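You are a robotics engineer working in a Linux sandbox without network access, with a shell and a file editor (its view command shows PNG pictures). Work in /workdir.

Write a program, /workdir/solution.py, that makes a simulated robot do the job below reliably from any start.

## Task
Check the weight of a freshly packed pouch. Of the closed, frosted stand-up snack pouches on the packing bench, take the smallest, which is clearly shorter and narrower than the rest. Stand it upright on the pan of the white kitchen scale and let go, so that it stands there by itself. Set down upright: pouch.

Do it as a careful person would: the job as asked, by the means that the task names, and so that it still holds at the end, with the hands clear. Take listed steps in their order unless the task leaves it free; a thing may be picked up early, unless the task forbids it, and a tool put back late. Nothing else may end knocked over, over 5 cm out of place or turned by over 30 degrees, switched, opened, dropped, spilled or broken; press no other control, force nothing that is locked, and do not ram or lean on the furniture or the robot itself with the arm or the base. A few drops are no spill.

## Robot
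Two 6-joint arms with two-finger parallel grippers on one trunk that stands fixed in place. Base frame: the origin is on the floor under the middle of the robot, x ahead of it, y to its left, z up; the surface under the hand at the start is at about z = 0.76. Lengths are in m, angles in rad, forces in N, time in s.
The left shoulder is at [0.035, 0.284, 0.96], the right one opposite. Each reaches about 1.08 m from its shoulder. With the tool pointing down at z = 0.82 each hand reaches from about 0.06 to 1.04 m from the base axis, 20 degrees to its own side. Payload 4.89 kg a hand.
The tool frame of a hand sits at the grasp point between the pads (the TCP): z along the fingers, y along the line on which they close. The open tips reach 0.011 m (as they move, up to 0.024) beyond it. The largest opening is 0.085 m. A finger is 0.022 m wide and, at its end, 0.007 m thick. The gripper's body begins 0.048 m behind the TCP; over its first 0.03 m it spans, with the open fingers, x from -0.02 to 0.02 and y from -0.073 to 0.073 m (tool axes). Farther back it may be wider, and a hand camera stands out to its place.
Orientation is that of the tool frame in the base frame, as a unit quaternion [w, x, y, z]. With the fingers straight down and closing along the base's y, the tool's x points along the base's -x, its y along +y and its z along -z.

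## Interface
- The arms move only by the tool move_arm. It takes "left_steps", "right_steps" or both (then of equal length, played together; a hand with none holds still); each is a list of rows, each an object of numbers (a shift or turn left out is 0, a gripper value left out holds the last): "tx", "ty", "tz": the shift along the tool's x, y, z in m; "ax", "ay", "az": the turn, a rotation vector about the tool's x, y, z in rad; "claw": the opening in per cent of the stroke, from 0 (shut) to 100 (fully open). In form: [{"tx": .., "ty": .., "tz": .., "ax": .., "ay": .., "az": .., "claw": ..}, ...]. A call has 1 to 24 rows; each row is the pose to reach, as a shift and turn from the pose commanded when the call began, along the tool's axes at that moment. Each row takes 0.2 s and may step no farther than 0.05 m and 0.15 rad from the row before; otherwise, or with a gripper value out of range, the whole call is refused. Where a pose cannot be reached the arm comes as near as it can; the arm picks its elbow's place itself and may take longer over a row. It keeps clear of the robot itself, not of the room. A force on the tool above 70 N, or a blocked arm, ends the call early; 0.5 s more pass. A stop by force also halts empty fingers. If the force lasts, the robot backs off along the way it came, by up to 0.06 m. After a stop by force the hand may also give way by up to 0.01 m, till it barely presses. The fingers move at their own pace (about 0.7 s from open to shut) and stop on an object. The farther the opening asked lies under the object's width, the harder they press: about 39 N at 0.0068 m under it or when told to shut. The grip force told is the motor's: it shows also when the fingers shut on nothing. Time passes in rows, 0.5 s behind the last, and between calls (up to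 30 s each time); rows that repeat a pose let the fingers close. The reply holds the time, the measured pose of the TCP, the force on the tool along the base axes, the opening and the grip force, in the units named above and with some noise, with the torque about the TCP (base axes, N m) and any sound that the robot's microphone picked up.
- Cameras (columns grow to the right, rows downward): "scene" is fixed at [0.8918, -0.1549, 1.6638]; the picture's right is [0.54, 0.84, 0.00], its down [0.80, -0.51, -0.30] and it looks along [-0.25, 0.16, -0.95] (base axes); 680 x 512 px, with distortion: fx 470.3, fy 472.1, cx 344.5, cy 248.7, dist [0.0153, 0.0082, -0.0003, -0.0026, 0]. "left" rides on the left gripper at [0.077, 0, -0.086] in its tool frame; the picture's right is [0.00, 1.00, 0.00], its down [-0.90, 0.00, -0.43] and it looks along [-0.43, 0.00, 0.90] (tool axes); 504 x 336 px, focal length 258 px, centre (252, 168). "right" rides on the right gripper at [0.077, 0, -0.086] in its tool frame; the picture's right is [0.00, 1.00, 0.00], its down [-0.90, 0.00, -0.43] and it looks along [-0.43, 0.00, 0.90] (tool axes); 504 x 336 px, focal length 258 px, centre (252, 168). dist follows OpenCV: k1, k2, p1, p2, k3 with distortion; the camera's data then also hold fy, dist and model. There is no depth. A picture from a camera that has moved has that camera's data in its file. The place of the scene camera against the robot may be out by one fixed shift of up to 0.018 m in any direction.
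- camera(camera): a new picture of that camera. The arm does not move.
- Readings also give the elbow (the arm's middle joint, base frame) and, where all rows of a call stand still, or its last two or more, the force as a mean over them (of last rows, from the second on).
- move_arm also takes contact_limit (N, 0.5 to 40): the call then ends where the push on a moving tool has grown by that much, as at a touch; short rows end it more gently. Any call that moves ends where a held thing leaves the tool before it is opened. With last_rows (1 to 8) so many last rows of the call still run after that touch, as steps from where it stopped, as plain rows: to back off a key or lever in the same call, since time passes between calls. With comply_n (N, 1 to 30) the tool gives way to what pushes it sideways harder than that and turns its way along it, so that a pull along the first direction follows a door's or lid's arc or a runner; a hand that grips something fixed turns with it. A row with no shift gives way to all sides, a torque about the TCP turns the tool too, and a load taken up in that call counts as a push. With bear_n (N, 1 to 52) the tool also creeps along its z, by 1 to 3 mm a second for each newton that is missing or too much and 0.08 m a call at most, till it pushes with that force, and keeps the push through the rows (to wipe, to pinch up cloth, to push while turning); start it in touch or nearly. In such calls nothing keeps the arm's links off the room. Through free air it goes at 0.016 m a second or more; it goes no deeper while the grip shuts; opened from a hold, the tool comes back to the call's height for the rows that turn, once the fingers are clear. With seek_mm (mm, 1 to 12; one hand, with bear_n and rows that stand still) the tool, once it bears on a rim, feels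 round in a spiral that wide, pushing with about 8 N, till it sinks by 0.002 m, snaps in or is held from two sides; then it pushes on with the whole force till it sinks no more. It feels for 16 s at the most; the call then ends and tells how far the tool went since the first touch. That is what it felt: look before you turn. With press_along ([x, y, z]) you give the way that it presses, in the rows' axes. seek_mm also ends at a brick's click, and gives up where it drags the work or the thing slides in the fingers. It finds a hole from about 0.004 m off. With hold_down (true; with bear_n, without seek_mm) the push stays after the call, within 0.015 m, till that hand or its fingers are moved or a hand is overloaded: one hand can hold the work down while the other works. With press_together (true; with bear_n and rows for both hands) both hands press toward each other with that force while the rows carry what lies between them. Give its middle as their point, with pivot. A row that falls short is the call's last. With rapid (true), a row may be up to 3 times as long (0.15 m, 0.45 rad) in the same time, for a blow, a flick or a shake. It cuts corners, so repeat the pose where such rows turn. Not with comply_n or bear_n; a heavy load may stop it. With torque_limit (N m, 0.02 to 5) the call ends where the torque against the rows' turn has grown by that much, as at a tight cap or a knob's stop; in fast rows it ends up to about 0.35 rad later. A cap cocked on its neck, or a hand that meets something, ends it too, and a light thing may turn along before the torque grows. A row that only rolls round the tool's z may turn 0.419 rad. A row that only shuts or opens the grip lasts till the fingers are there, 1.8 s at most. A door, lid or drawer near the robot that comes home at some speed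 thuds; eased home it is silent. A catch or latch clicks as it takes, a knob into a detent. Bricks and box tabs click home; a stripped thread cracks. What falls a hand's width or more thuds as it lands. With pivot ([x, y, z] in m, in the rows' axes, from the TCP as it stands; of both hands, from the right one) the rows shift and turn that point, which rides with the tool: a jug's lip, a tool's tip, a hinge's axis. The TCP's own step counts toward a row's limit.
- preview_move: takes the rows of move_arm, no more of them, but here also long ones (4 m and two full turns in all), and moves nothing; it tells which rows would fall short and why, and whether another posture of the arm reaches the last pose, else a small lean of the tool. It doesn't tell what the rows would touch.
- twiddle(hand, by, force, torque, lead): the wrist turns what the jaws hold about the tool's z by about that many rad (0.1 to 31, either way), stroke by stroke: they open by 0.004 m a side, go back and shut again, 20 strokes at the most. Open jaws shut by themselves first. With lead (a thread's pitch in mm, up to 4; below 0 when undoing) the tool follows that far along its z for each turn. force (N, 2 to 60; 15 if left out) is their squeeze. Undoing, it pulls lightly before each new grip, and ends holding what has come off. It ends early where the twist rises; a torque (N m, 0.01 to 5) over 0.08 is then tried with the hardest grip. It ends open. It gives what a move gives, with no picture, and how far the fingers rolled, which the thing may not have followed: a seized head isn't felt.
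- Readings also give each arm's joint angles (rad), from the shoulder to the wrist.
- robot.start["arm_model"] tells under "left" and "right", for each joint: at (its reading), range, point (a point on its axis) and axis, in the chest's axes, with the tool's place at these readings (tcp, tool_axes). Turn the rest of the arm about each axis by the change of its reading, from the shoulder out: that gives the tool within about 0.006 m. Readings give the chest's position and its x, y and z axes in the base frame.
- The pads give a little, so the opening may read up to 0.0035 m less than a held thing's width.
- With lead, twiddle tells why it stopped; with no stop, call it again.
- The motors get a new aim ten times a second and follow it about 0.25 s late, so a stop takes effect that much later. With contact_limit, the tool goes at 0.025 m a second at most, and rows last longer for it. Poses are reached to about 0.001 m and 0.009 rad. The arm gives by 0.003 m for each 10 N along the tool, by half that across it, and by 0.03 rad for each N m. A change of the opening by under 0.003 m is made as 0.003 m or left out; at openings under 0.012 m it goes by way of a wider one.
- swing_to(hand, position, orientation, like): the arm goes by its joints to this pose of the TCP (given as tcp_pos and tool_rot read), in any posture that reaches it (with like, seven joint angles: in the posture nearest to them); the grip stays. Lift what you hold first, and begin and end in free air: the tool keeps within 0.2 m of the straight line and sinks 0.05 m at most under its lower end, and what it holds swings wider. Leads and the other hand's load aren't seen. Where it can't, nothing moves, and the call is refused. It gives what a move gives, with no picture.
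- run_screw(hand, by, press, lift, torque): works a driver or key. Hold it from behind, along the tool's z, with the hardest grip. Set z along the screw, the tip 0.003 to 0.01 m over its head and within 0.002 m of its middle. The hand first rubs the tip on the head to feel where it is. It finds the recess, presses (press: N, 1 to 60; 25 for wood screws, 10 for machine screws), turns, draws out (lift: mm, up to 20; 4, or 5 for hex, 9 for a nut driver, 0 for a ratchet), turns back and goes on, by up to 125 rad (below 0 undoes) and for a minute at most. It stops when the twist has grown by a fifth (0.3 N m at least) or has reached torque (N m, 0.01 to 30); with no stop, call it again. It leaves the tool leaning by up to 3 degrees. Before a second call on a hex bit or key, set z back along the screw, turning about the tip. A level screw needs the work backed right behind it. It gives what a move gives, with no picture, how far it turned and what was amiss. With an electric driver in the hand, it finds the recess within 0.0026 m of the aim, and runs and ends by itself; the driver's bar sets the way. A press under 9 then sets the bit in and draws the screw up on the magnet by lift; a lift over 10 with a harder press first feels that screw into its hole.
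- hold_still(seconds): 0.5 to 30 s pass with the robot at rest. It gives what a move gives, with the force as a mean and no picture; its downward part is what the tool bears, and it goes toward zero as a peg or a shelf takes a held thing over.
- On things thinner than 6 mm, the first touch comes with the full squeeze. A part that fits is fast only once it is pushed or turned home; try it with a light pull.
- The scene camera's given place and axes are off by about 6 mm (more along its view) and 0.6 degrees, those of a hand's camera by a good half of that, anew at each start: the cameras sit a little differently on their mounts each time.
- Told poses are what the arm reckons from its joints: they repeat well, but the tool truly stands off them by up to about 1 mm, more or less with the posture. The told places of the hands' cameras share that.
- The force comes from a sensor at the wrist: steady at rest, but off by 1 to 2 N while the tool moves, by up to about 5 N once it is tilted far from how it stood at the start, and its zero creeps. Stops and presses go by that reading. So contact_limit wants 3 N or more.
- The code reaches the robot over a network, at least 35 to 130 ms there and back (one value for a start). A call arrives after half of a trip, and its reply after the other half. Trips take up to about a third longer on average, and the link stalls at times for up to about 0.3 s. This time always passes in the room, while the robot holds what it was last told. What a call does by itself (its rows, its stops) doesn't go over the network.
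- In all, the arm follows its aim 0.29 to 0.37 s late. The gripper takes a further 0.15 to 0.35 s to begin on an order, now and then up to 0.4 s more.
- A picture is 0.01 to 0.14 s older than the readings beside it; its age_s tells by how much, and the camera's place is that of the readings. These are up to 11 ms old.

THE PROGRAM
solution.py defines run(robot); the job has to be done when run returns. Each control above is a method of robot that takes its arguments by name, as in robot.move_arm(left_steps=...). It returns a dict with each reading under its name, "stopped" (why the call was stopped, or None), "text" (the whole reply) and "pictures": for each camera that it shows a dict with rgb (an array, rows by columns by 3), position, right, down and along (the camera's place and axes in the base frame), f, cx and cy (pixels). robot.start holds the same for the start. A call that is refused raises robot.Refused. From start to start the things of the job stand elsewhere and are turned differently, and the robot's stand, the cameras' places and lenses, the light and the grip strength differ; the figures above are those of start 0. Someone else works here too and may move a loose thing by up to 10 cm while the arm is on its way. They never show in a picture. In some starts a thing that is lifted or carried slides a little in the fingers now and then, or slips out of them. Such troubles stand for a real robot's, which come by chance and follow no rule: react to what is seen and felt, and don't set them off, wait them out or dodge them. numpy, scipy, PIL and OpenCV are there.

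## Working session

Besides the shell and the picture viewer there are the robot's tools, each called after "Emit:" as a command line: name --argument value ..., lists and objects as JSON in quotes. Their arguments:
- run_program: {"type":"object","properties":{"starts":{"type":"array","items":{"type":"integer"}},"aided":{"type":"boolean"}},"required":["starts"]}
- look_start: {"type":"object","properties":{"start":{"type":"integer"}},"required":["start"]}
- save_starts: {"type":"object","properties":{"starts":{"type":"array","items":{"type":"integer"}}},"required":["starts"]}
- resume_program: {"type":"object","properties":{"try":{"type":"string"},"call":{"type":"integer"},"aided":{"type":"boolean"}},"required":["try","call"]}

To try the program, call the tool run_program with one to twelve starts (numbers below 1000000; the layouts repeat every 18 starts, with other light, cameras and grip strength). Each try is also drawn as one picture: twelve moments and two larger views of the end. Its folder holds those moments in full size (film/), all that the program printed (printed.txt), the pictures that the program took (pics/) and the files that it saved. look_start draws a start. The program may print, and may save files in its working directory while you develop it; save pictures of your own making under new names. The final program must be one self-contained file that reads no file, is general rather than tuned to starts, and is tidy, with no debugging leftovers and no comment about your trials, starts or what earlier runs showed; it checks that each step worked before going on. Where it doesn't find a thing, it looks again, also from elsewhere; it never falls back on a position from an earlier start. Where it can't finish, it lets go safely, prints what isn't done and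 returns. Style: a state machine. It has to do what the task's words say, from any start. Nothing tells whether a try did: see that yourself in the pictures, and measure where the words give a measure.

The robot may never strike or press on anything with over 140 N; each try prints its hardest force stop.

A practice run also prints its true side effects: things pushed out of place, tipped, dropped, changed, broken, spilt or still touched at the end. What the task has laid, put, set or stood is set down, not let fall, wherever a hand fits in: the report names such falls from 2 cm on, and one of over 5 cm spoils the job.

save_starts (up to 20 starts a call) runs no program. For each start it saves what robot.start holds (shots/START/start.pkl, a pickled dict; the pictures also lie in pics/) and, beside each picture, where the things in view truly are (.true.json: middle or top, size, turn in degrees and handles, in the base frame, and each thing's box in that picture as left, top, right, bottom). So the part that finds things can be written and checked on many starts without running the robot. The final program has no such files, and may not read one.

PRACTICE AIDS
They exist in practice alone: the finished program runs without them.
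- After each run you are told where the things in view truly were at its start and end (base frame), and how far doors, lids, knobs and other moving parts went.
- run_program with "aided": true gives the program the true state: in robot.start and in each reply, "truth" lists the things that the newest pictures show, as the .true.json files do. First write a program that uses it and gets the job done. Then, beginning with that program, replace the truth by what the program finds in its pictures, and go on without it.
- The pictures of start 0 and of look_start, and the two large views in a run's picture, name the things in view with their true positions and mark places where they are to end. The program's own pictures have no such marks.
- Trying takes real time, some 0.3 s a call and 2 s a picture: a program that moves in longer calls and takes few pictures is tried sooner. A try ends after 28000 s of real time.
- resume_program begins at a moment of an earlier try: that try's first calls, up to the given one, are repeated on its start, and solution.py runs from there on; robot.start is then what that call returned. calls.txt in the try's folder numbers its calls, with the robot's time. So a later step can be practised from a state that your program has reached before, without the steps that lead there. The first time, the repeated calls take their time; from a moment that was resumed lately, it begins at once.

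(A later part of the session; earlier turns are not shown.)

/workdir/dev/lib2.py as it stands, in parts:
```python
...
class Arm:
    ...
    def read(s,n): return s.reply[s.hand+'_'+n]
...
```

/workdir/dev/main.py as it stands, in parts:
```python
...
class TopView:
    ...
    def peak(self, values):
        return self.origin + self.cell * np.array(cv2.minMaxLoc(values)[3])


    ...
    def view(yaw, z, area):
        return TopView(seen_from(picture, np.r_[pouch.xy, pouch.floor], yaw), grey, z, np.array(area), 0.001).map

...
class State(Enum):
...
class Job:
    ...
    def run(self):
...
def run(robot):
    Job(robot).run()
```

```bash
cd /workdir && wc -l dev/main.py && sed -n 1,420p dev/main.py
```

```text
836 dev/main.py
"""Stand the smallest snack pouch on the pan of the kitchen scale.

The film is all but invisible, so the pouch is found by its bundle of pink wafer
rolls, and told from the larger pouches by that bundle's size. One hand pinches the
seal from above, carries the pouch low, lowers it till the pan bears it and lets go.
A pouch that slides in the fingers is gripped anew; one that falls over is picked up.
"""
import itertools
from collections import Counter
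from dataclasses import dataclass
from enum import Enum, auto

import cv2
import numpy as np
from scipy.optimize import minimize
from scipy.spatial.transform import Rotation

BENCH_Z = 0.76
BENCH_AREA = np.array([[0.30, -0.65], [1.15, 0.65]])
UP = np.array([0.0, 0.0, 1.0])

POUCH_HEIGHT = 0.135
ROLLS_STANDING = (0.074, 0.027, 0.083)   # the bundle: along its heading, across, high
ROLLS_LYING = (0.080, 0.070, 0.026)
SCALE_SIZE = (0.22, 0.17)                # heading: from the display to the pan
SCALE_TOP = BENCH_Z + 0.018
PAN_CENTRE, TARE_BUTTON = (0.018, 0.0), (-0.086, -0.055)

PINCH_BELOW_TOP = 0.014                  # middle of the seal, under the pouch's top edge
PINCH_AHEAD = 0.012                      # middle of the pads' contact, beyond the TCP
SEAL_EDGE = 0.092                        # the pouch's top edge, from the bundle's middle
SCOOP_LEAN, SCOOP_DEPTH = 0.6, 0.024
SCOOP_TIP = (0.027, 0.021)               # the outer fingertip: aside of the TCP and beyond it
CLEARANCE = 0.027                        # of the carried pouch over the pan
BEARING_FORCE = 0.8                      # a little more than the pouch weighs
OPEN, AJAR, SCOOPING, LOOSE, SHUT = 100, 70, 47, 16, 0
MAX_VISITS, MAX_LOOKS, MAX_CORRECTIONS = 15, 6, 2


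# ---------------------------------------------------------------- geometry

def wrap(angle, period=2 * np.pi):
    return (angle + period / 2) % period - period / 2


def ramp(x, zero, one):
    return np.clip((x - zero) / (one - zero), 0, 1)


def distance(a, b):
    return np.linalg.norm(a[:2] - b[:2])


def heading(origin, target):
    return np.arctan2(target[1] - origin[1], target[0] - origin[0])


def axes(yaw):
    """Rows: the directions along and across a heading."""
    return np.array([[np.cos(yaw), np.sin(yaw)], [-np.sin(yaw), np.cos(yaw)]])


def outline(pose, length, width, chamfer):
    """Corners of a chamfered rectangle at pose = (x, y, yaw)."""
    a, b = length / 2, width / 2
    half = np.array([[a, b - chamfer], [a - chamfer, b], [chamfer - a, b], [-a, b - chamfer]])
    return pose[:2] + np.vstack([half, -half]) @ axes(pose[2])


def turn(axis, angle):
    x, y, z = axis
    cross = np.array([[0, -z, y], [z, 0, -x], [-y, x, 0.0]])
    return np.eye(3) + np.sin(angle) * cross + (1 - np.cos(angle)) * cross @ cross


# A tool pose is (x, y, z, yaw, lean, tilt). With the angles at zero the fingers point
# down and close along y. Tilt swings them forward, in the plane of the pads; lean
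# swings them to the left, out of that plane.
DOWN = np.diag([-1.0, 1.0, -1.0])


def tool_axes(pose):
    yaw, lean, tilt = pose[3:]
    return turn(UP, yaw) @ turn((1, 0, 0), lean) @ turn((0, 1, 0), -tilt) @ DOWN


def moved(pose, up=0.0, back=0.0):
    """The pose raised, and drawn back along the fingers."""
    return np.r_[pose[:3] + up * UP - back * tool_axes(pose)[:, 2], pose[3:]]


def pinch_pose(xy, floor, yaw, lean, tilt):
    """The pose whose pads close on the seal of a pouch that stands at xy."""
    seal = np.r_[xy, floor + POUCH_HEIGHT - PINCH_BELOW_TOP, yaw, lean, tilt]
    return moved(seal, back=PINCH_AHEAD)


def scoop_pose(pouch, yaw, tilt, depth):
    """The leaning pose with the outer fingertip on the floor, this deep under a lying pouch's seal."""
    outward = axes(pouch.yaw)[0]
    side = np.sign(outward @ axes(yaw)[1])
    pose = np.r_[pouch.xy + (SEAL_EDGE - depth) * outward, pouch.floor, yaw, -side * SCOOP_LEAN, tilt]
    pose[:3] -= tool_axes(pose) @ (0, side * SCOOP_TIP[0], SCOOP_TIP[1])
    return pose


def view_pose(pinch):
    """A pose over a pinch from which the hand's camera looks along the seal."""
    pose = pinch.copy()
    pose[5] = max(pose[5], 0.15)
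    return moved(pose, up=0.02, back=0.08)


# ---------------------------------------------------------------- vision

@dataclass
class Pouch:
    xy: np.ndarray
    yaw: float
    floor: float
    standing: bool
    score: float


@dataclass
class Scale:
    xy: np.ndarray
    yaw: float

    @property
    def pan(self):
        return self.xy + PAN_CENTRE @ axes(self.yaw)

    @property
    def button(self):
        return self.xy + TARE_BUTTON @ axes(self.yaw)

    def floor(self, xy):
        """The height of what a thing at xy rests on."""
        inside = np.array(SCALE_SIZE) / 2 - np.abs(axes(self.yaw) @ (xy - self.xy))
        return SCALE_TOP if inside.min() > 0.008 else BENCH_Z


def project(picture, points):
    rays = points - np.asarray(picture["position"])
    depth = np.maximum(rays @ picture["along"], 1e-3)
    x, y = (np.clip(rays @ picture[axis] / depth, -2, 2) for axis in ("right", "down"))
    k1, k2, p1, p2, k3 = picture.get("dist", (0,) * 5)
    r = x * x + y * y
    gain = 1 + r * (k1 + r * (k2 + r * k3))
    x, y = (x * gain + 2 * p1 * x * y + p2 * (r + 2 * x * x),
            y * gain + 2 * p2 * x * y + p1 * (r + 2 * y * y))
    return picture["f"] * x + picture["cx"], picture.get("fy", picture["f"]) * y + picture["cy"]


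class TopView:
    """An image of a picture, mapped onto a level plane at height z."""

    def __init__(self, picture, image, z, area, cell):
        self.origin, self.cell, self.z = area[0], cell, z
        self.eye = np.asarray(picture["position"])
        x, y = np.meshgrid(*(np.arange(low, high + cell / 2, cell) for low, high in area.T))
        u, v = project(picture, np.stack([x, y, np.full_like(x, z)], -1))
        self.map = cv2.remap(np.float32(image), np.float32(u), np.float32(v), cv2.INTER_LINEAR)

    def fill(self, points):
        mask = np.zeros(self.map.shape, np.uint8)
        hull = cv2.convexHull(np.int32(np.round(16 * (points - self.origin) / self.cell)))
        cv2.fillConvexPoly(mask, hull, 255, cv2.LINE_AA, 4)
        return mask / np.float32(255)

    def seen_at(self, points, z):
        """Where points at another height appear in this view."""
        return self.eye[:2] + (points - self.eye[:2]) * (self.eye[2] - self.z) / (self.eye[2] - z)

    def peak(self, values):
        return self.origin + self.cell * np.array(cv2.minMaxLoc(values)[3])


def around(xy, radius):
    return np.array([xy - radius, xy + radius])


def morph(image, operation, size):
    return cv2.morphologyEx(image, operation, cv2.getStructuringElement(cv2.MORPH_ELLIPSE, (size, size)))


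def best_pose(score, seeds):
    steps = np.vstack([np.zeros(3), np.diag([0.008, 0.008, 0.2])])
    fits = [minimize(lambda pose: -score(pose), seed, method="Nelder-Mead",
                     options=dict(initial_simplex=seed + steps, xatol=1e-3, fatol=1e-3))
            for seed in seeds]
    best = min(fits, key=lambda fit: fit.fun)
    return best.x, -best.fun


def levels(picture):
    """The picture's colours, smoothed and relative to its own brightness."""
    rgb = cv2.GaussianBlur(np.float32(picture["rgb"]), (0, 0), 0.7) + 8
    return rgb / np.percentile(rgb.max(2), 80)


def pinkness(picture):
    red, green, blue = np.moveaxis(levels(picture), 2, 0)
    redder, bluer = np.log(red / green), np.log(blue / green)
    return (ramp(redder, 0.25, 0.42) * ramp(redder, 0.92, 0.76) * ramp(bluer, -0.20, -0.08)
            * ramp(bluer, 0.36, 0.22) * ramp(red - 0.25 * redder, 0.32, 0.52))


def whiteness(picture):
    """1 for white, -1 for other colours, 0 for what may hide the scale: black and pink."""
    rgb = levels(picture)
    light = rgb.max(2)
    greener = rgb[..., 1] / np.maximum(rgb[..., 0], rgb[..., 2])
    white = ramp(rgb.min(2) / light, 0.70, 0.80) * ramp(light, 0.45, 0.65) * ramp(greener, 1.06, 1.02)
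    return white - (1 - white) * ramp(light, 0.35, 0.55) * (1 - pinkness(picture))


def fit_rolls(picture, pink, seed, floor, standing):
    """Fit a box to the pink: its top has to be pink, and nothing beyond its outline."""
    length, width, height = ROLLS_STANDING if standing else ROLLS_LYING
    eye = np.asarray(picture["position"])
    xy = eye[:2] + (seed[:2] - eye[:2]) * (eye[2] - floor - height) / (eye[2] - seed[2])
    view = TopView(picture, pink, floor + height, around(xy, 0.09), 0.001)
    solid = morph(morph(morph(view.map, cv2.MORPH_OPEN, 3), cv2.MORPH_CLOSE, 17), cv2.MORPH_OPEN, 7)

    def score(pose):
        top = outline(pose, length, width, 0.006)
        body = view.fill(np.vstack([top, view.seen_at(top, floor)]))
        return (solid * (view.fill(top) + body - 1)).sum() * view.cell ** 2 / (length * width)

    pose, fit = best_pose(score, [np.r_[xy, yaw] for yaw in np.arange(4) * np.pi / 4])
    return Pouch(pose[:2], pose[2], floor, standing, fit)


def find_pouch(picture, scale, near=None):
    """The small pouch, standing or lying, on the bench or on the scale; or None.

    Where it is expected near a place, it has to fit the better the farther off it is.
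    """
    def merit(fit):
        return fit.score if near is None else fit.score - 0.07 - 1.5 * distance(fit.xy, near)

    pink = pinkness(picture)
    z = BENCH_Z + ROLLS_STANDING[2]
    view = TopView(picture, pink, z, BENCH_AREA if near is None else around(near, 0.17), 0.002)
    density = cv2.GaussianBlur(morph(view.map, cv2.MORPH_OPEN, 3), (0, 0), 8)
    fits = []
    for _ in range(3):
        if density.max() < 0.08:
            break
        seed = np.r_[view.peak(density), z]
        density *= 1 - view.fill(outline(seed * (1, 1, 0), 0.14, 0.14, 0.04))
        for standing in (True, False):
            fit = fit_rolls(picture, pink, seed, BENCH_Z, standing)
            if scale and scale.floor(fit.xy) == SCALE_TOP:
                fit = fit_rolls(picture, pink, seed, SCALE_TOP, standing)
            fits.append(fit)
    good = (fit for fit in fits if merit(fit) > 0.18 and (fit.standing or fit.score > 0.6))
    return max(good, key=merit, default=None)


def seen_from(picture, origin, yaw):
    """The picture, with its camera told in a level frame of that origin and heading."""
    frame = turn(UP, -yaw)
    return dict(picture, position=frame @ (picture["position"] - origin),
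                **{axis: frame @ picture[axis] for axis in ("right", "down", "along")})


def seal_heading(picture, pouch):
    """The heading along a lying pouch's rolls toward the end where zip and edge show as straight lines."""
    grey = np.log(levels(picture).min(2))

    def view(yaw, z, area):
        return TopView(seen_from(picture, np.r_[pouch.xy, pouch.floor], yaw), grey, z, np.array(area), 0.001).map

    def stripes(yaw):
        return np.abs(np.diff(view(yaw, ROLLS_LYING[2], [[-0.03, -0.028], [0.03, 0.028]]).mean(1))).mean()

    def lines(yaw):
        across, along = np.gradient(view(yaw, 0.012, [[0.050, -0.056], [0.106, 0.056]]))
        slope = (along / (np.hypot(across, along) + 0.001)).mean(0)
        zip_ridge, edge = (slope[4:22] - slope[7:25]).max() / 2, -slope[30:].min()
        return zip_ridge + edge

    yaw = max(pouch.yaw + np.arange(4) * np.pi / 2, key=stripes)
    return max((yaw + end + twist for end in (0, np.pi) for twist in np.arange(-4, 5) * 0.035), key=lines)


def find_slide(before, after):
    """How the rolls have moved between two pictures seen from the pinch: along, across and down."""
    def detail(picture):
        red, green, _ = np.moveaxis(levels(picture), 2, 0)
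        tint = np.clip(red - green, 0, None)
        return tint - cv2.GaussianBlur(tint, (0, 0), 6)

    z = ROLLS_STANDING[2] - POUCH_HEIGHT + PINCH_BELOW_TOP
    patch, play = np.array([[-0.055, -0.018], [-0.005, 0.018]]), np.array([0.035, 0.014])
    stamp, image = TopView(before, detail(before), z, patch, 0.0005).map, detail(after)
    fits = []
    for drop in np.arange(0, 0.035, 0.002):
        view = TopView(after, image, z - drop, patch + [-play, play], 0.0005)
        match = cv2.matchTemplate(view.map, stamp, cv2.TM_CCOEFF_NORMED)
        fits.append((match.max(), *(view.peak(match) - patch[0]), drop))
    return np.array(max(fits)[1:])


def find_scale(picture, known=None):
    """The scale, or None unless enough of its edge shows to fix its place."""
    white = whiteness(picture)

    def template(view, pose):
        rim = view.fill(outline(pose, SCALE_SIZE[0] + 0.05, SCALE_SIZE[1] + 0.05, 0.025))
        return 2 * view.fill(outline(pose, *SCALE_SIZE, 0.012)) - rim

    wide = TopView(picture, white, SCALE_TOP, around(known.xy, 0.3) if known else BENCH_AREA, 0.005)
    stamp = TopView(picture, white, SCALE_TOP, around(np.zeros(2), 0.175), 0.005)
    matches = {yaw: cv2.filter2D(wide.map, -1, template(stamp, np.array([0, 0, yaw])),
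                                 borderType=cv2.BORDER_CONSTANT) for yaw in np.arange(12) * np.pi / 12}
    yaw = max(matches, key=lambda yaw: matches[yaw].max())
    seed = np.r_[wide.peak(matches[yaw]), yaw]
    view = TopView(picture, white, SCALE_TOP, around(seed[:2], 0.2), 0.002)

    def score(pose):
        shape = template(view, pose)
        return (view.map * shape).sum() / np.abs(shape).sum()

    pose, fit = best_pose(score, [seed])
    shape = template(view, pose)
    agreement = (view.map * shape).sum() / max(np.abs(view.map * shape).sum(), 1)
    shifted = max(score(pose + np.r_[0.012 * sign * axis, 0]) for axis in axes(pose[2]) for sign in (-1, 1))
    if fit < 0.45 or agreement < 0.75 or fit - shifted < 0.035:
        return None

    def button_contrast(yaw):
        spot = np.r_[Scale(pose[:2], yaw).button, yaw]
        button, ring = view.fill(outline(spot, 0.014, 0.014, 0.004)), view.fill(outline(spot, 0.04, 0.04, 0.012))
        return np.average(view.map, weights=ring) - np.average(view.map, weights=button)

    if known:
        return Scale(pose[:2], known.yaw + wrap(pose[2] - known.yaw, np.pi))
    # The tare button marks the display's end; unseen, that end is taken to face the robot.
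    yaw = wrap(pose[2], np.pi)
    faces_away = button_contrast(yaw + np.pi) > max(button_contrast(yaw), 0) + 0.35
    return Scale(pose[:2], yaw + np.pi * faces_away)


# ---------------------------------------------------------------- arms

class Stopped(Exception):
    """A move ended before it reached its pose."""


class Arm:
    def __init__(self, robot, hand):
        self.robot, self.hand = robot, hand
        self.side = 1 if hand == "left" else -1
        model = robot.start["arm_model"][hand]
        chest = np.array(robot.start["chest position"])
        joints = [i for i, axis in enumerate(model["axis"]) if np.linalg.norm(axis) > 0.5]
        self.home, self.limits, self.joint_axes = (np.array(model[key])[joints] for key in ("at", "range", "axis"))
        self.joint_points = np.array(model["point"])[joints] + chest
        self.home_tcp, self.home_axes = np.array(model["tcp"]) + chest, np.array(model["tool_axes"]).T
        self.reply = robot.start
        self.pose = self.measured_pose()

    def reading(self, name):
        return self.reply[f"{self.hand}_{name}"]

    def measured_pose(self):
        rotation = Rotation.from_quat(np.roll(self.reading("tool_rot"), -1)) * Rotation.from_matrix(DOWN)
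        return np.r_[self.reading("tcp_pos"), rotation.as_euler("ZXY") * (1, 1, -1)]

    def bearing(self, xy):
        """The heading from this arm's shoulder to a place."""
        return heading(self.joint_points[0], xy)

    def forward(self, angles):
        """The tool's place and axes at these joint angles, and the Jacobian."""
        rotation, shift, directions, points = np.eye(3), np.zeros(3), [], []
        for axis, point, angle in zip(self.joint_axes, self.joint_points, angles - self.home):
            directions.append(rotation @ axis)
            points.append(rotation @ point + shift)
            rotation = rotation @ turn(axis, angle)
            shift = points[-1] - rotation @ point
        tcp = rotation @ self.home_tcp + shift
        return tcp, rotation @ self.home_axes, np.c_[np.cross(directions, tcp - points), directions].T

    def reaches(self, pose, elbow_bend=0.35):
        """Whether the arm gets there with its elbow still bent and its wrist off the stops."""
        angles, goal = self.home, tool_axes(pose)
        for _ in range(25):
            tcp, rotation, jacobian = self.forward(angles)
            error = np.r_[pose[:3] - tcp, Rotation.from_matrix(goal @ rotation.T).as_rotvec()]
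            if np.linalg.norm(error) < 1e-3:
                return angles[2] > elbow_bend and abs(angles[5]) < 2.85 and abs(np.sin(angles[4])) > 0.3
            step = jacobian.T @ np.linalg.solve(jacobian @ jacobian.T + 1e-4 * np.eye(6), error)
            angles = np.clip(angles + step * min(1, 0.5 / np.abs(step).max()), *self.limits.T)
        return False

    def within_reach(self, pose):
        """The pose, drawn as far toward the shoulder as is needed to reach it."""
        inward = np.r_[-axes(self.bearing(pose))[0], np.zeros(4)]
        nearer = (pose + shift * inward for shift in np.arange(0, 0.2, 0.02))
        return next((option for option in nearer if self.reaches(option, 0.25)), pose)

    def move(self, goal, speed=0.2, claw=None, rest=0, **options):
        """Go straight to a pose, and stay there for `rest` rows."""
        change = goal - self.pose
        turn_step = min(0.12, speed)
        count = int(max(np.linalg.norm(change[:3]) / (0.2 * speed), np.abs(change[3:]).sum() / turn_step)) + 1
        self.follow([self.pose + change * (i + 1) / count for i in range(count)] + [goal] * rest, claw, **options)

    def follow(self, path, claw=None, **options):
        for first in range(0, len(path), 24):
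            frame, rows = tool_axes(self.pose), []
            for pose in path[first:first + 24]:
                values = np.r_[frame.T @ (pose[:3] - self.pose[:3]),
                               Rotation.from_matrix(frame.T @ tool_axes(pose)).as_rotvec()]
                rows.append(dict(zip(("tx", "ty", "tz", "ax", "ay", "az"), values.tolist())))
```

```bash
cd /workdir && sed -n 420,840p dev/main.py
```

```text
                rows.append(dict(zip(("tx", "ty", "tz", "ax", "ay", "az"), values.tolist())))
                if claw is not None:
                    rows[-1]["claw"] = claw
            self.reply = self.robot.move_arm(**{f"{self.hand}_steps": rows}, **options)
            self.pose = pose
            if self.reply["stopped"] or np.linalg.norm(pose[:3] - self.reading("tcp_pos")) > 0.008:
                self.pose = self.measured_pose()
                raise Stopped(self.reply["stopped"] or "the pose is out of reach")

    def feel(self, goal, force):
        """Go slowly to a pose or till the hand touches something, and tell whether it did."""
        try:
            self.move(goal, 0.03, contact_limit=force)
        except Stopped:
            return True
        return False

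    def grip(self, claw):
        self.move(self.pose, claw=claw, rest=2)

    def holds(self):
        return self.reading("opening") > 0.0006 and self.reading("gripper_force") > 3

    def upward_force(self):
        return self.reply.get(f"{self.hand}_mean force", self.reading("wrist_force"))[2]

    def seen_from_pinch(self, picture):
        return seen_from(picture, moved(self.pose, back=-PINCH_AHEAD)[:3], self.pose[3])

    def park(self):
        """Go out of the other arm's way, with the camera on the bench's middle."""
        parked = np.array([0.34, 0.56 * self.side, 1.10, -0.9 * self.side, 0.0, 0.5])
        if not np.allclose(self.pose, parked):
            self.rise()
            self.move(parked, claw=OPEN)

    def rise(self):
        """Get the fingers above the pouch's top."""
        missing = SCALE_TOP + POUCH_HEIGHT + 0.045 - self.pose[2]
        if missing > 0.005:
            self.move(moved(self.pose, up=0.5 * missing, back=0.5 * missing / abs(tool_axes(self.pose)[2, 2])), 0.1)


@dataclass
class Plan:
    arm: Arm
    yaw: float
    lean: float
    tilt: float


def placing_pose(arm, scale, yaw, tilt, elbow_bend):
    """The pose that stands the pouch on the pan, best along a diagonal, where it has most room."""
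    bearing = arm.bearing(scale.pan)
    options = scale.yaw + np.arange(24) * np.pi / 12
    options = [option for option in bearing + wrap(options - bearing) if abs(option - bearing) < 1.9]
    options.sort(key=lambda option: 0.4 * abs(option - yaw) + abs(wrap(option - scale.yaw - np.pi / 4, np.pi / 2)))
    for option in options:
        pose = pinch_pose(scale.pan, SCALE_TOP, option, 0.0, tilt)
        if arm.reaches(moved(pose, up=CLEARANCE), elbow_bend) and arm.reaches(view_pose(pose), elbow_bend - 0.1):
            return pose
    return None


def make_plan(arms, pouch, scale, preferred=None):
    """The arm and the most upright hand that reach both the pouch and the pan."""
    options = []
    for arm, flip, tilt, lean in itertools.product(arms, (0, np.pi), range(0, 50, 5), (0, 6, -6, 12, -12, 20, -20)):
        bearing = arm.bearing(pouch.xy)
        aside = wrap(pouch.yaw + flip - bearing)
        if abs(aside) < 1.9:
            cost = tilt / 10 + abs(lean) / 4 + 0.3 * abs(aside)
            if preferred and (arm is not preferred.arm or abs(bearing + aside - preferred.yaw) > np.pi / 2):
                cost += 1.5
            options.append((cost, Plan(arm, bearing + aside, np.radians(lean), np.radians(tilt))))
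    for _, plan in sorted(options, key=lambda option: option[0]):
        pinch = pinch_pose(pouch.xy, pouch.floor, plan.yaw, plan.lean, plan.tilt)
        if (plan.arm.reaches(moved(pinch, up=0.04)) and plan.arm.reaches(view_pose(pinch), 0.25)
                and placing_pose(plan.arm, scale, plan.yaw, plan.tilt, 0.5) is not None):
            return plan
    return None


def plan_scoop(arms, pouch):
    """The first arm, with the most upright hand, that gets under a lying pouch's seal."""
    for tilt, arm in itertools.product(np.radians([0, 10, 20]), arms):
        bearing = arm.bearing(pouch.xy)
        yaw = bearing + wrap(pouch.yaw + np.pi / 2 - bearing, np.pi)
        start = scoop_pose(pouch, yaw, tilt, -0.012)
        if (arm.reaches(start) and arm.reaches(moved(start, up=0.08), 0.25)
                and arm.reaches(pinch_pose(pouch.xy, SCALE_TOP + CLEARANCE, yaw, 0.0, tilt), 0.25)):
            return Plan(arm, yaw, start[4], tilt)
    return None


# ---------------------------------------------------------------- the job

class State(Enum):
    SEARCH = auto()
    APPROACH = auto()
    PINCH = auto()
    LIFT = auto()
    CARRY = auto()
    LOWER = auto()
    RELEASE = auto()
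    INSPECT = auto()
    CONFIRM = auto()
    RECOVER = auto()
    SURVEY = auto()
    SCOOP = auto()
    STAND_UP = auto()
    GIVE_UP = auto()
    END = auto()


@dataclass
class Hold:
    """How the pouch hangs in the fingers."""
    first_sight: dict
    doubt: float         # how far its height may be misjudged
    slide: np.ndarray    # since the first sight: along the seal, across it and down


class Job:
    def __init__(self, robot):
        self.robot = robot
        self.arms = [Arm(robot, hand) for hand in ("right", "left")]
        self.pouch = self.scale = self.plan = self.hold = self.trouble = None
        self.target = None       # the pose at which the held pouch stands, had it not slid
        self.misses = self.corrections = 0

    def run(self):
        state, visits = State.SEARCH, Counter()
        while state is not State.END:
            visits[state] += 1
            if visits[state] > MAX_VISITS:
                state = self.fail(f"the step {state.name} had to be tried too often")
            try:
                state = getattr(self, state.name.lower())()
            except (Stopped, self.robot.Refused) as reason:
                print(f"{state.name}: {reason}")
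                state = State.END if state is State.GIVE_UP else State.RECOVER

    # ---- shared steps

    def fail(self, trouble):
        self.trouble = trouble
        return State.GIVE_UP

    def use(self, arm):
        self.arm = arm
        self.idle_arm().park()

    def idle_arm(self):
        return next(arm for arm in self.arms if arm is not self.arm)

    def picture(self, camera):
        return self.robot.camera(camera=camera)["pictures"][camera]

    def viewpoints(self):
        """Cameras at ever more places: as things stand, with the arms away, then over the bench."""
        yield "scene"
        for arm in self.arms:
            arm.park()
        yield from ("scene", "right", "left")
        for arm, x, y in itertools.product(self.arms, (0.50, 0.68), (0.0, 0.3)):
            self.use(arm)
            arm.move(np.array([x, y * arm.side, 1.08, 0.0, 0.0, 0.1]), claw=OPEN)
            yield arm.hand

    def look_at_pouch(self):
        """Renew the pouch's place, and the scale's if it shows; give the picture if the pouch is in it."""
        picture = self.picture(self.arm.hand)
        self.scale = find_scale(picture, self.scale) or self.scale
        pouch = find_pouch(picture, self.scale, near=self.pouch.xy)
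        if not pouch:
            return None
        self.pouch, self.misses = pouch, 0
        return picture

    def look_twice(self):
        """Look at the pouch; as glare on the film may hide it, if need be once more from aside."""
        if self.look_at_pouch():
            return True
        aside = self.arm.pose + np.r_[0.07 * axes(self.arm.pose[3])[1], np.zeros(4)]
        self.arm.move(self.arm.within_reach(aside), 0.12)
        return bool(self.look_at_pouch())

    def look_at_hold(self):
        picture = self.picture(self.arm.hand)
        self.hold.slide = find_slide(self.hold.first_sight, self.arm.seen_from_pinch(picture))
        return picture

    def look_at_scale(self, close_picture):
        """Renew the scale's place. The far cameras are only believed if it has clearly been moved."""
        scale = find_scale(close_picture, self.scale)
        if not scale:
            far = (find_scale(self.picture(camera), self.scale) for camera in (self.idle_arm().hand, "scene"))
            scale = next(filter(None, far), None)
            if not scale or distance(scale.pan, self.scale.pan) < 0.035:
                return
        self.scale = scale

    def aim(self):
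        plan = self.plan
        yaw = plan.yaw + wrap(self.pouch.yaw - plan.yaw, np.pi)
        return pinch_pose(self.pouch.xy, self.pouch.floor, yaw, plan.lean, plan.tilt)

    def on_aim(self, aim, shift):
        change = self.aim() - aim
        return self.pouch.standing and np.linalg.norm(change[:3]) < shift and abs(change[3]) < 0.2

    def take_hold(self, target, doubt):
        if not self.arm.holds():
            return State.RECOVER
        self.target = target
        self.hold = Hold(self.arm.seen_from_pinch(self.picture(self.arm.hand)), doubt, np.zeros(3))
        return State.LIFT

    def open_hand(self):
        if self.hold:
            self.hold = None
            self.arm.grip(LOOSE)
        self.arm.grip(AJAR)
        self.arm.rise()

    def step_back(self, pose):
        """Open the hand, and go where its camera sees a pouch that was held at this pose."""
        self.open_hand()
        self.pouch.xy = pose[:2]
        view = view_pose(pinch_pose(pose[:2], SCALE_TOP, *pose[3:]))
        self.arm.move(self.arm.within_reach(view), 0.12, claw=OPEN)

    def set_down_here(self):
        if self.hold and self.arm.holds():
            here = moved(self.arm.pose, back=-PINCH_AHEAD)
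            self.target = pinch_pose(here[:2], self.scale.floor(here[:2]), *here[3:])
            self.look_at_hold()
            self.lower()

    # ---- states

    def search(self):
        """Find the pouch and the scale; after a sighting that a close look did not bear out, from elsewhere."""
        pouch = scale = None
        for camera in itertools.islice(self.viewpoints(), self.misses, None):
            picture = self.picture(camera)
            scale = scale or find_scale(picture, self.scale)
            pouch = pouch or find_pouch(picture, scale)
            if pouch and scale:
                self.pouch, self.scale = pouch, scale
                self.misses += 1
                return State.APPROACH
        return self.fail(f"the {'scale' if pouch else 'small pouch'} is not to be seen")

    def approach(self):
        """Hover over the pouch till a look shows it where the hand was aimed."""
        for _ in range(MAX_LOOKS):
            if not self.pouch.standing:
                return State.SURVEY
            self.plan = make_plan(self.arms, self.pouch, self.scale, self.plan)
            if not self.plan:
                return self.fail("no hand reaches both the pouch and the pan")
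            self.use(self.plan.arm)
            self.arm.rise()
            aim = self.aim()
            self.arm.move(view_pose(aim), claw=OPEN)
            if not self.look_twice():
                return State.SEARCH
            if self.on_aim(aim, 0.025):
                return State.PINCH
        return State.SEARCH

    def pinch(self):
        """Come down round the seal, looking again on the way, and shut the fingers."""
        for height, options in ((0.04, dict(speed=0.12)), (0.0, dict(contact_limit=8))):
            aim = self.aim()
            self.arm.move(moved(aim, up=height), claw=OPEN, **options)
            if self.look_at_pouch() and not self.on_aim(aim, 0.015):
                return State.RECOVER
        self.arm.grip(SHUT)
        return self.take_hold(self.arm.pose, doubt=0.003)

    def lift(self):
        """Lift the pouch a little; if it slides or swings in the fingers, put it back."""
        self.arm.move(moved(self.target, up=SCALE_TOP + CLEARANCE - self.pouch.floor), 0.04, rest=1)
        if not self.arm.holds():
            return State.RECOVER
        self.look_at_hold()
        along, _, down = self.hold.slide
        return State.LOWER if down > 0.009 or abs(along) > 0.02 else State.CARRY

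    def carry(self):
        """Bring the pouch over the pan, and follow the scale if it has been moved."""
        origin = self.target
        for leg in range(MAX_LOOKS):
            self.target = placing_pose(self.arm, self.scale, self.arm.pose[3], origin[5], 0.25)
            if self.target is None:
                break
            if leg and distance(self.target, self.arm.pose) < 0.02 and abs(self.target[3] - self.arm.pose[3]) < 0.1:
                return State.LOWER
            self.arm.move(moved(self.target, up=CLEARANCE + self.hold.slide[2]), 0.07)
            if not self.arm.holds():
                return State.RECOVER
            self.look_at_scale(self.look_at_hold())
        self.target = origin
        self.arm.move(np.r_[origin[:2], self.arm.pose[2], origin[3:]], 0.07)
        return State.LOWER

    def lower(self):
        """Go down, the last of the way in short steps, till the pouch's weight has left the hand."""
        (along, _, down), doubt = self.hold.slide, self.hold.doubt
        standing = moved(self.target, up=down)
        standing[:2] -= 2 * along * axes(standing[3])[0]    # the base swings out twice as far as the rolls
        self.arm.move(moved(standing, up=doubt + 0.004), 0.04, rest=3)
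        hanging = self.arm.upward_force()
        for height in np.arange(doubt, -doubt - 0.001, -0.003):
            self.arm.move(moved(standing, up=height), 0.02, rest=3)
            if self.arm.upward_force() > hanging + BEARING_FORCE:
                break
        return State.RELEASE if self.arm.holds() else State.RECOVER

    def release(self):
        self.step_back(self.target)
        return State.INSPECT

    def inspect(self):
        """See from close by that the pouch stands in the middle of the pan."""
        if not self.look_twice():
            return State.SEARCH
        offset = distance(self.pouch.xy, self.scale.pan)
        if not self.pouch.standing or offset > 0.04:
            return State.APPROACH
        if offset > 0.022 and self.corrections < MAX_CORRECTIONS:
            self.corrections += 1
            return State.APPROACH
        return State.CONFIRM

    def confirm(self):
        """With both hands away, see that the pouch still stands there."""
        self.arm.park()
        for camera in ("scene", self.arm.hand, self.idle_arm().hand):
            picture = self.picture(camera)
            scale = find_scale(picture, self.scale)
            pouch = scale and find_pouch(picture, scale)
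            if pouch and pouch.standing and distance(pouch.xy, scale.pan) < 0.05:
                print("Done: the small pouch stands on the scale's pan.")
                return State.END
        return State.SEARCH

    def recover(self):
        """After a slip, a miss or a stop: free the hand and find the pouch anew."""
        if not self.pouch:
            return State.SEARCH
        self.set_down_here()
        self.step_back(self.arm.pose)
        return State.APPROACH if self.look_twice() else State.SEARCH

    def survey(self):
        """Look straight down on a pouch that seems to have fallen over, and find its seal."""
        for _ in range(MAX_LOOKS):
            xy = self.pouch.xy
            self.use(min(self.arms, key=lambda arm: distance(arm.joint_points[0], xy) - 0.1 * (arm is self.arm)))
            bearing = self.arm.bearing(xy)
            self.arm.rise()
            self.arm.move(self.arm.within_reach(np.r_[xy - 0.03 * axes(bearing)[0], 0.98, bearing, 0, 0]), claw=OPEN)
            picture = self.look_at_pouch()
            if not picture:
                break
            if self.pouch.standing:
                return State.APPROACH
            if distance(self.pouch.xy, xy) < 0.025:
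                self.pouch.yaw = seal_heading(picture, self.pouch)
                return State.SCOOP
        return State.SEARCH

    def scoop(self):
        """Feel for the floor beside the seal, slide one fingertip under the seal and shut."""
        self.plan = plan = plan_scoop([self.arm, self.idle_arm()], self.pouch)
        if not plan:
            return self.fail("the pouch has fallen over where no hand gets under its seal")
        self.use(plan.arm)
        start, end = (scoop_pose(self.pouch, plan.yaw, plan.tilt, depth) for depth in (-0.012, SCOOP_DEPTH))
        self.arm.move(self.arm.within_reach(np.r_[start[:2], 0.98, start[3:]]), claw=SCOOPING)
        self.arm.move(moved(start, up=0.04), 0.1)
        edge = self.pouch.xy + SEAL_EDGE * axes(self.pouch.yaw)[0]
        lowest = 0.005 if distance(edge, self.scale.button) < 0.045 else -0.004    # stay off the tare button
        touched = self.arm.feel(moved(start, up=lowest), 3)
        height = self.arm.pose[2] - start[2] + 0.001 if touched else max(lowest, 0.001)
        self.arm.move(moved(start, up=height), 0.03)
        self.arm.feel(moved(end, up=height), 6)
        self.arm.grip(SHUT)
        return State.STAND_UP if self.arm.holds() else State.RECOVER

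    def stand_up(self):
        """Swing the seal up and over the pouch's base, till the pouch hangs."""
        start = moved(self.arm.pose, back=-PINCH_AHEAD)
        base = start[:2] - 0.11 * axes(self.pouch.yaw)[0]
        end = np.r_[base, self.pouch.floor + POUCH_HEIGHT + 0.013, start[3], 0.0, start[5]]
        path = []
        for share in np.arange(1, 21) / 20:
            across, up = 1 - np.cos(share * np.pi / 2), np.sin(share * np.pi / 2)
            path.append(moved(start + (end - start) * (across, across, up, share, share, share), back=PINCH_AHEAD))
        self.arm.follow(path)
        return self.take_hold(pinch_pose(base, self.pouch.floor, *end[3:]), doubt=0.012)

    def give_up(self):
        print(f"Not done: the small pouch is not known to stand on the scale's pan, as {self.trouble}.")
        self.set_down_here()
        self.open_hand()
        self.arm.park()
        return State.END


def run(robot):
    Job(robot).run()
```

```bash
cd /workdir && cat dev/harness.py && cat dev/x4.py && cat dev/hg2.py | head -60; ls runs
```

```text
# ======== dev harness
import pickle, traceback
_run = run
class _Spy:
    def __init__(s, r):
        s._r = r; s.start = r.start; s.Refused = r.Refused; s.log = []; s.K = {}; s.n = 0; s.state='?'; s.job=None; s._truth(r.start)
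    def _truth(s, rep):
        for t in rep.get('truth', []):
            for n in ('small unlabelled', 'scale pan'):
                if n in t['name']:
                    if n=='scale pan' and n in s.K and np.linalg.norm(np.subtract(s.K[n]['top'],t['top']))>0.003: print('  ## SCALE MOVED',s.K[n]['top'],t['top'],t.get('yaw')); _TRACE.append('<SCALE %s>'%np.round((np.array(t['top'])-s.K[n]['top'])[:2]*1e3))
                    if n!='scale pan' and n in s.K and s.state in('search','approach','pinch','confirm') and np.linalg.norm(np.subtract(s.K[n]['centre'],t['centre']))>0.012: _TRACE.append('<POUCH %s>'%np.round((np.array(t['centre'])-s.K[n]['centre'])*1e3))
                    s.K[n] = t
    def camera(s, camera):
        r = s._r.camera(camera=camera); s.n += 1; s._truth(r)
        s.log.append(dict(tag=s.state, cam=camera, n=s.n, pic=r['pictures'][camera], pouch=s.K.get('small unlabelled'), pan=s.K.get('scale pan'), rd={k: v for k, v in r.items() if k not in ('pictures', 'truth','text')}))
        return r
    def move_arm(s, **kw):
        r = s._r.move_arm(**kw); s.n += 1; s._truth(r)
        h = 'left' if 'left_steps' in kw else 'right'; t = s.K.get('small unlabelled')
        p = np.array(r[h + '_tcp_pos']); rel = ''
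        if t:
            yaw = (Rotation.from_quat(np.roll(r[h+'_tool_rot'], -1)) * Rotation.from_matrix(DOWN)).as_euler('ZXY')[0]
            rel = 'pouch %s rel %s below %.0f' % (t['centre'], np.round(axes(yaw) @ (np.array(t['centre']) - p)[:2] * 1e3), (p[2] - t['centre'][2]) * 1e3)
        print('  %d t=%.1f %s %s op %.4f g %.0f F %s %s %s' % (s.n, r['t'], h[0], p, r[h + '_opening'], r[h + '_gripper_force'], r.get(h + '_mean force', r[h + '_wrist_force']), rel, (r['stopped'] or '')[:70]))
        if r['stopped']: _TRACE.append('<%s z%.3f>' % ('SLIP' if 'left the tool' in r['stopped'] else r['stopped'].split(':',1)[-1][:24], p[2]))
        return r
    def __getattr__(s, n):
        f = getattr(s._r, n)
        def g(**kw):
            r = f(**kw); s.n += 1; s._truth(r); return r
        return g
_SPY = None; _TRACE = []
def _wrap_state(name):
    f = getattr(Job, name)
    def g(self):
        _SPY.state = name; _SPY.job = self; print('STATE', name); _TRACE.append({'search':'SEARCH','recover':'RECOVER','survey':'SURVEY','give_up':'GIVEUP'}.get(name,name[:2])); return f(self)
    setattr(Job, name, g)
for _s in State:
    if _s.name != 'END': _wrap_state(_s.name.lower())
_fp, _fs, _mp = find_pouch, find_scale, make_plan
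def find_pouch(*a, **k):
    p = _fp(*a, **k); t = _SPY.K.get('small unlabelled')
    if p is None: print('  pouch: none')
    else: print('  pouch: %s yaw %.0f floor %.3f %s %.2f' % (p.xy.round(3), np.degrees(p.yaw), p.floor, 'standing' if p.standing else 'LYING', p.score), '' if not t else 'err %s true %s' % (np.round(axes(p.yaw) @ (p.xy - t['centre'][:2]) * 1e3), t['centre']))
    return p
def find_scale(*a, **k):
    p = _fs(*a, **k); t = _SPY.K.get('scale pan')
    if p is None: print('  scale: none', _SPY.log[-1]['cam'])
    else: print('  scale: %s yaw %.0f' % (p.pan.round(3), np.degrees(p.yaw)), _SPY.log[-1]['cam'], '' if not t else 'err %s' % np.round((p.pan - t['top'][:2]) * 1e3))
    return p
def make_plan(*a, **k):
    p = _mp(*a, **k)
    if p:
        print('  plan', p.arm.hand, np.degrees([p.yaw, p.lean, p.tilt]).round()); _TRACE.append(p.arm.hand[0].upper()+('%.0f,%.0f'%(np.degrees(p.lean),np.degrees(p.tilt)) if p.lean or p.tilt else ''))
    return p
_fsl=find_slide
def find_slide(*a):
    r=_fsl(*a); j=_SPY.job; t=_SPY.K.get('small unlabelled'); tr=''
    if t:
        o=moved(j.arm.pose,back=-PINCH_AHEAD); rel=turn(UP,-o[3])@(np.array(t['centre'])-o[:3]); tr='/%d,%d'%(round(rel[0]*1e3),round(-rel[2]*1e3-53))
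    print('  slide',np.round(r*1e3),tr)
    if r[2]>0.005 or abs(r[0])>0.012 or (t and (abs(rel[0])>0.015 or abs(rel[2]+0.053)>0.006)): _TRACE.append('{%d,%d%s}'%(round(r[0]*1e3),round(r[2]*1e3),tr))
    return r
def run(robot):
    global _SPY
    import sys
    out = sys.stdout; sys.stdout = open('trace.txt', 'w')
    _SPY = _Spy(robot)
    try: _run(_SPY)
    except Exception: print(traceback.format_exc()); _TRACE.append(traceback.format_exc()[-600:])
    sys.stdout.close(); sys.stdout = out
    pickle.dump(_SPY.log, open('log.pkl', 'wb'))
    t, s = _SPY.K.get('small unlabelled'), _SPY.K.get('scale pan')
    print('TRACE', ' '.join(_TRACE), '' if not (t and s) else 'END %s' % np.round((np.array(t['centre']) - s['top']) * 1e3))

def _topple(job,rng,away):
    job.search(); job.approach(); a=job.arm; aim=job.aim(); side=axes(aim[3])[1]
    sg=rng.choice([-1,1])
    if away and job.pouch.xy[0]+sg*side[0]*0.13>0.90: sg=-sg
    d=side*sg; aim[4]=0
    a.move(moved(aim,up=0.05)-np.r_[d*0.03,0,0,0,0],claw=0); a.move(aim-np.r_[d*0.03,0,0,0,0],0.1)
    try: a.move(aim+np.r_[d*0.055,0,0,0,0],0.08)
    except Stopped: pass
    try: a.rise()
    except Stopped: pass
    a.park()
def _run(robot):
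    rng=np.random.default_rng(int(robot.start['pictures']['scene']['rgb'].sum())); job=Job(robot)
    for away in (True,False):
        n=len(_TRACE); _topple(job,rng,away); del _TRACE[n:]
        _TRACE.append('\n TOPPLED %s'%_SPY.K['small unlabelled']['centre'])
        job.misses=job.corrections=0; job.pouch=None; job.run()
        if job.trouble: _TRACE.append(job.trouble); break
import sys; sys.path.insert(0,'dev')
from hg import *
from multiprocessing import Pool
def pairs2():
    out=[p for p in pairs('runs/012*/log.pkl')]
    for f in sorted(glob.glob('runs/*/log.pkl')):
        if int(f[5:8])<18: continue
        L=pickle.load(open(f,'rb')); ref=None
        for i,e in enumerate(L):
            if e['cam']=='scene' or not e['pouch']: continue
            v,org,yaw,lean,tilt=level(e['pic']); rel=M.turn(M.UP,-yaw)@(np.array(e['pouch']['centre'])-org)
            if e['tag'] in('pinch','stand_up'): ref=(v,rel,e['cam'],e['tag'])
            elif e['tag'] in('lift','carry') and ref and ref[2]==e['cam']: out.append((f[5:-8]+':%d %s'%(e['n'],ref[3][:2]),ref[0],v,(rel-ref[1])*1e3))
    return out
P=pairs2()
def vol(a):
    i,patch,s,mode=a; p=P[i]; patch=np.array(patch); z=-0.038
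    def det(pic):
        if mode==0: return detail(pic,s)
        if mode==1: r,g,_=np.moveaxis(M.levels(pic),2,0); return np.clip(r-g,0,None)
        if mode==2: return M.pinkness(pic)
    stamp=M.TopView(p[1],det(p[1]),z,patch,0.0005).map; im=det(p[2]); play=np.array([0.035,0.014]); R=[]
    for d in np.arange(0,0.035,0.002):
        v=M.TopView(p[2],im,z-d,patch+[-play,play],0.0005); m=cv2.matchTemplate(v.map,stamp,cv2.TM_CCOEFF_NORMED); R.append((m.max(),*(v.peak(m)-patch[0]),d))
    return np.array(R)
if __name__=='__main__':
  print(len(P),sum(p[3][2]<-9 for p in P))
  with Pool(2) as pool:
    for patch in ([[-0.055,-0.018],[-0.005,0.018]],[[-0.065,-0.024],[0.0,0.024]]):
      for s,mode in ((6,0),(12,0),(0,1)):
        V=pool.map(vol,[(i,patch,s,mode) for i in range(len(P))])
        for pen in (0,2):
            R=np.array([v[np.argmax(v[:,0]-pen*np.linalg.norm(v[:,1:],axis=1))] for v in V]); ez=R[:,3]*1e3+[p[3][2] for p in P]; ex=R[:,1]*1e3-[p[3][0] for p in P]
            print(patch[0],s,mode,pen,'z',np.percentile(abs(ez),[50,90,98]).round(1),'x',np.percentile(abs(ex),[50,90,98]).round(1),'bad',[(p[0].replace('start',''),int(-p[3][2]),int(r[3]*1e3),round(float(r[0]),2)) for p,r,e in zip(P,R,ez) if abs(e)>9][:6])
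002_start7
003_start1
005_start0
005_start4
005_start7
005_start9
006_start2
007_start15
007_start2
007_start3
007_start8
008_start2
009_start0
009_start1
009_start9
010_start10
010_start11
010_start12
010_start13
010_start14
010_start16
010_start2
010_start3
010_start4
010_start5
010_start6
010_start7
011_start11
011_start2
011_start5
012_start11
012_start2
012_start3
012_start5
013_start3
014_start3
015_start12
016_start12
016_start16
016_start4
017_start10
017_start6
018_start100
018_start101
018_start102
018_start11
018_start17
018_start2
018_start3
018_start5
019_start103
019_start104
019_start105
019_start106
019_start107
019_start108
020_start104
020_start107
020_start108
020_start109
020_start110
020_start111
021_start104
022_start104
023_start112
023_start113
023_start114
023_start115
023_start116
023_start117
023_start118
023_start119
023_start120
023_start121
023_start122
023_start123
```

```bash
cd /workdir && python3 - <<'E'
s=open('dev/main.py').read()
old="""        fits.append((match.max(), *(view.peak(match) - patch[0]), drop))
    return np.array(max(fits)[1:])
"""
new="""        slide = np.r_[view.peak(match) - patch[0], drop]
        fits.append((match.max() - 2 * np.linalg.norm(slide), *slide))    # in doubt, the smaller slide
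    return np.array(max(fits)[1:])
"""
assert old in s
open('dev/main.py','w').write(s.replace(old,new))
E
cat > dev/x5.py <<'E'

# fake a stale belief: the first estimate is 10 cm off, as if the thing had been moved afterwards
def _run(robot):
    rng=np.random.default_rng(int(robot.start['pictures']['scene']['rgb'].sum())); job=Job(robot)
    mode=int(rng.integers(3)); a=rng.uniform(0,2*np.pi); d=rng.uniform(0.06,0.10)*np.array([np.cos(a),np.sin(a)]); tw=rng.uniform(-0.4,0.4)
    _TRACE.append('[mode %d d %s]'%(mode,np.round(d*1e3)))
    done=[]
    s0,l0=job.search,job.lift
    def search():
        r=s0()
        if not done and mode==0: job.pouch.xy=job.pouch.xy+d; job.pouch.yaw+=tw; done.append(1)
        if not done and mode==1: job.scale.xy=job.scale.xy+d; job.scale.yaw+=tw; done.append(1)
        return r
    def lift():
        r=l0()
        if not done and mode==2 and r is State.CARRY: job.scale.xy=job.scale.xy+d; job.scale.yaw+=tw; done.append(1)
        return r
    job.search,job.lift=search,lift
    job.run()
    if job.trouble: _TRACE.append(job.trouble)
E
cat dev/main.py dev/harness.py dev/x5.py > solution.py && python3 -c "import ast;ast.parse(open('solution.py').read())" && python3 -m pyflakes dev/main.py 2>&1 | head; awk 'length>120' dev/main.py | wc -l
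```

```text
python3.13: No module named pyflakes
0
```

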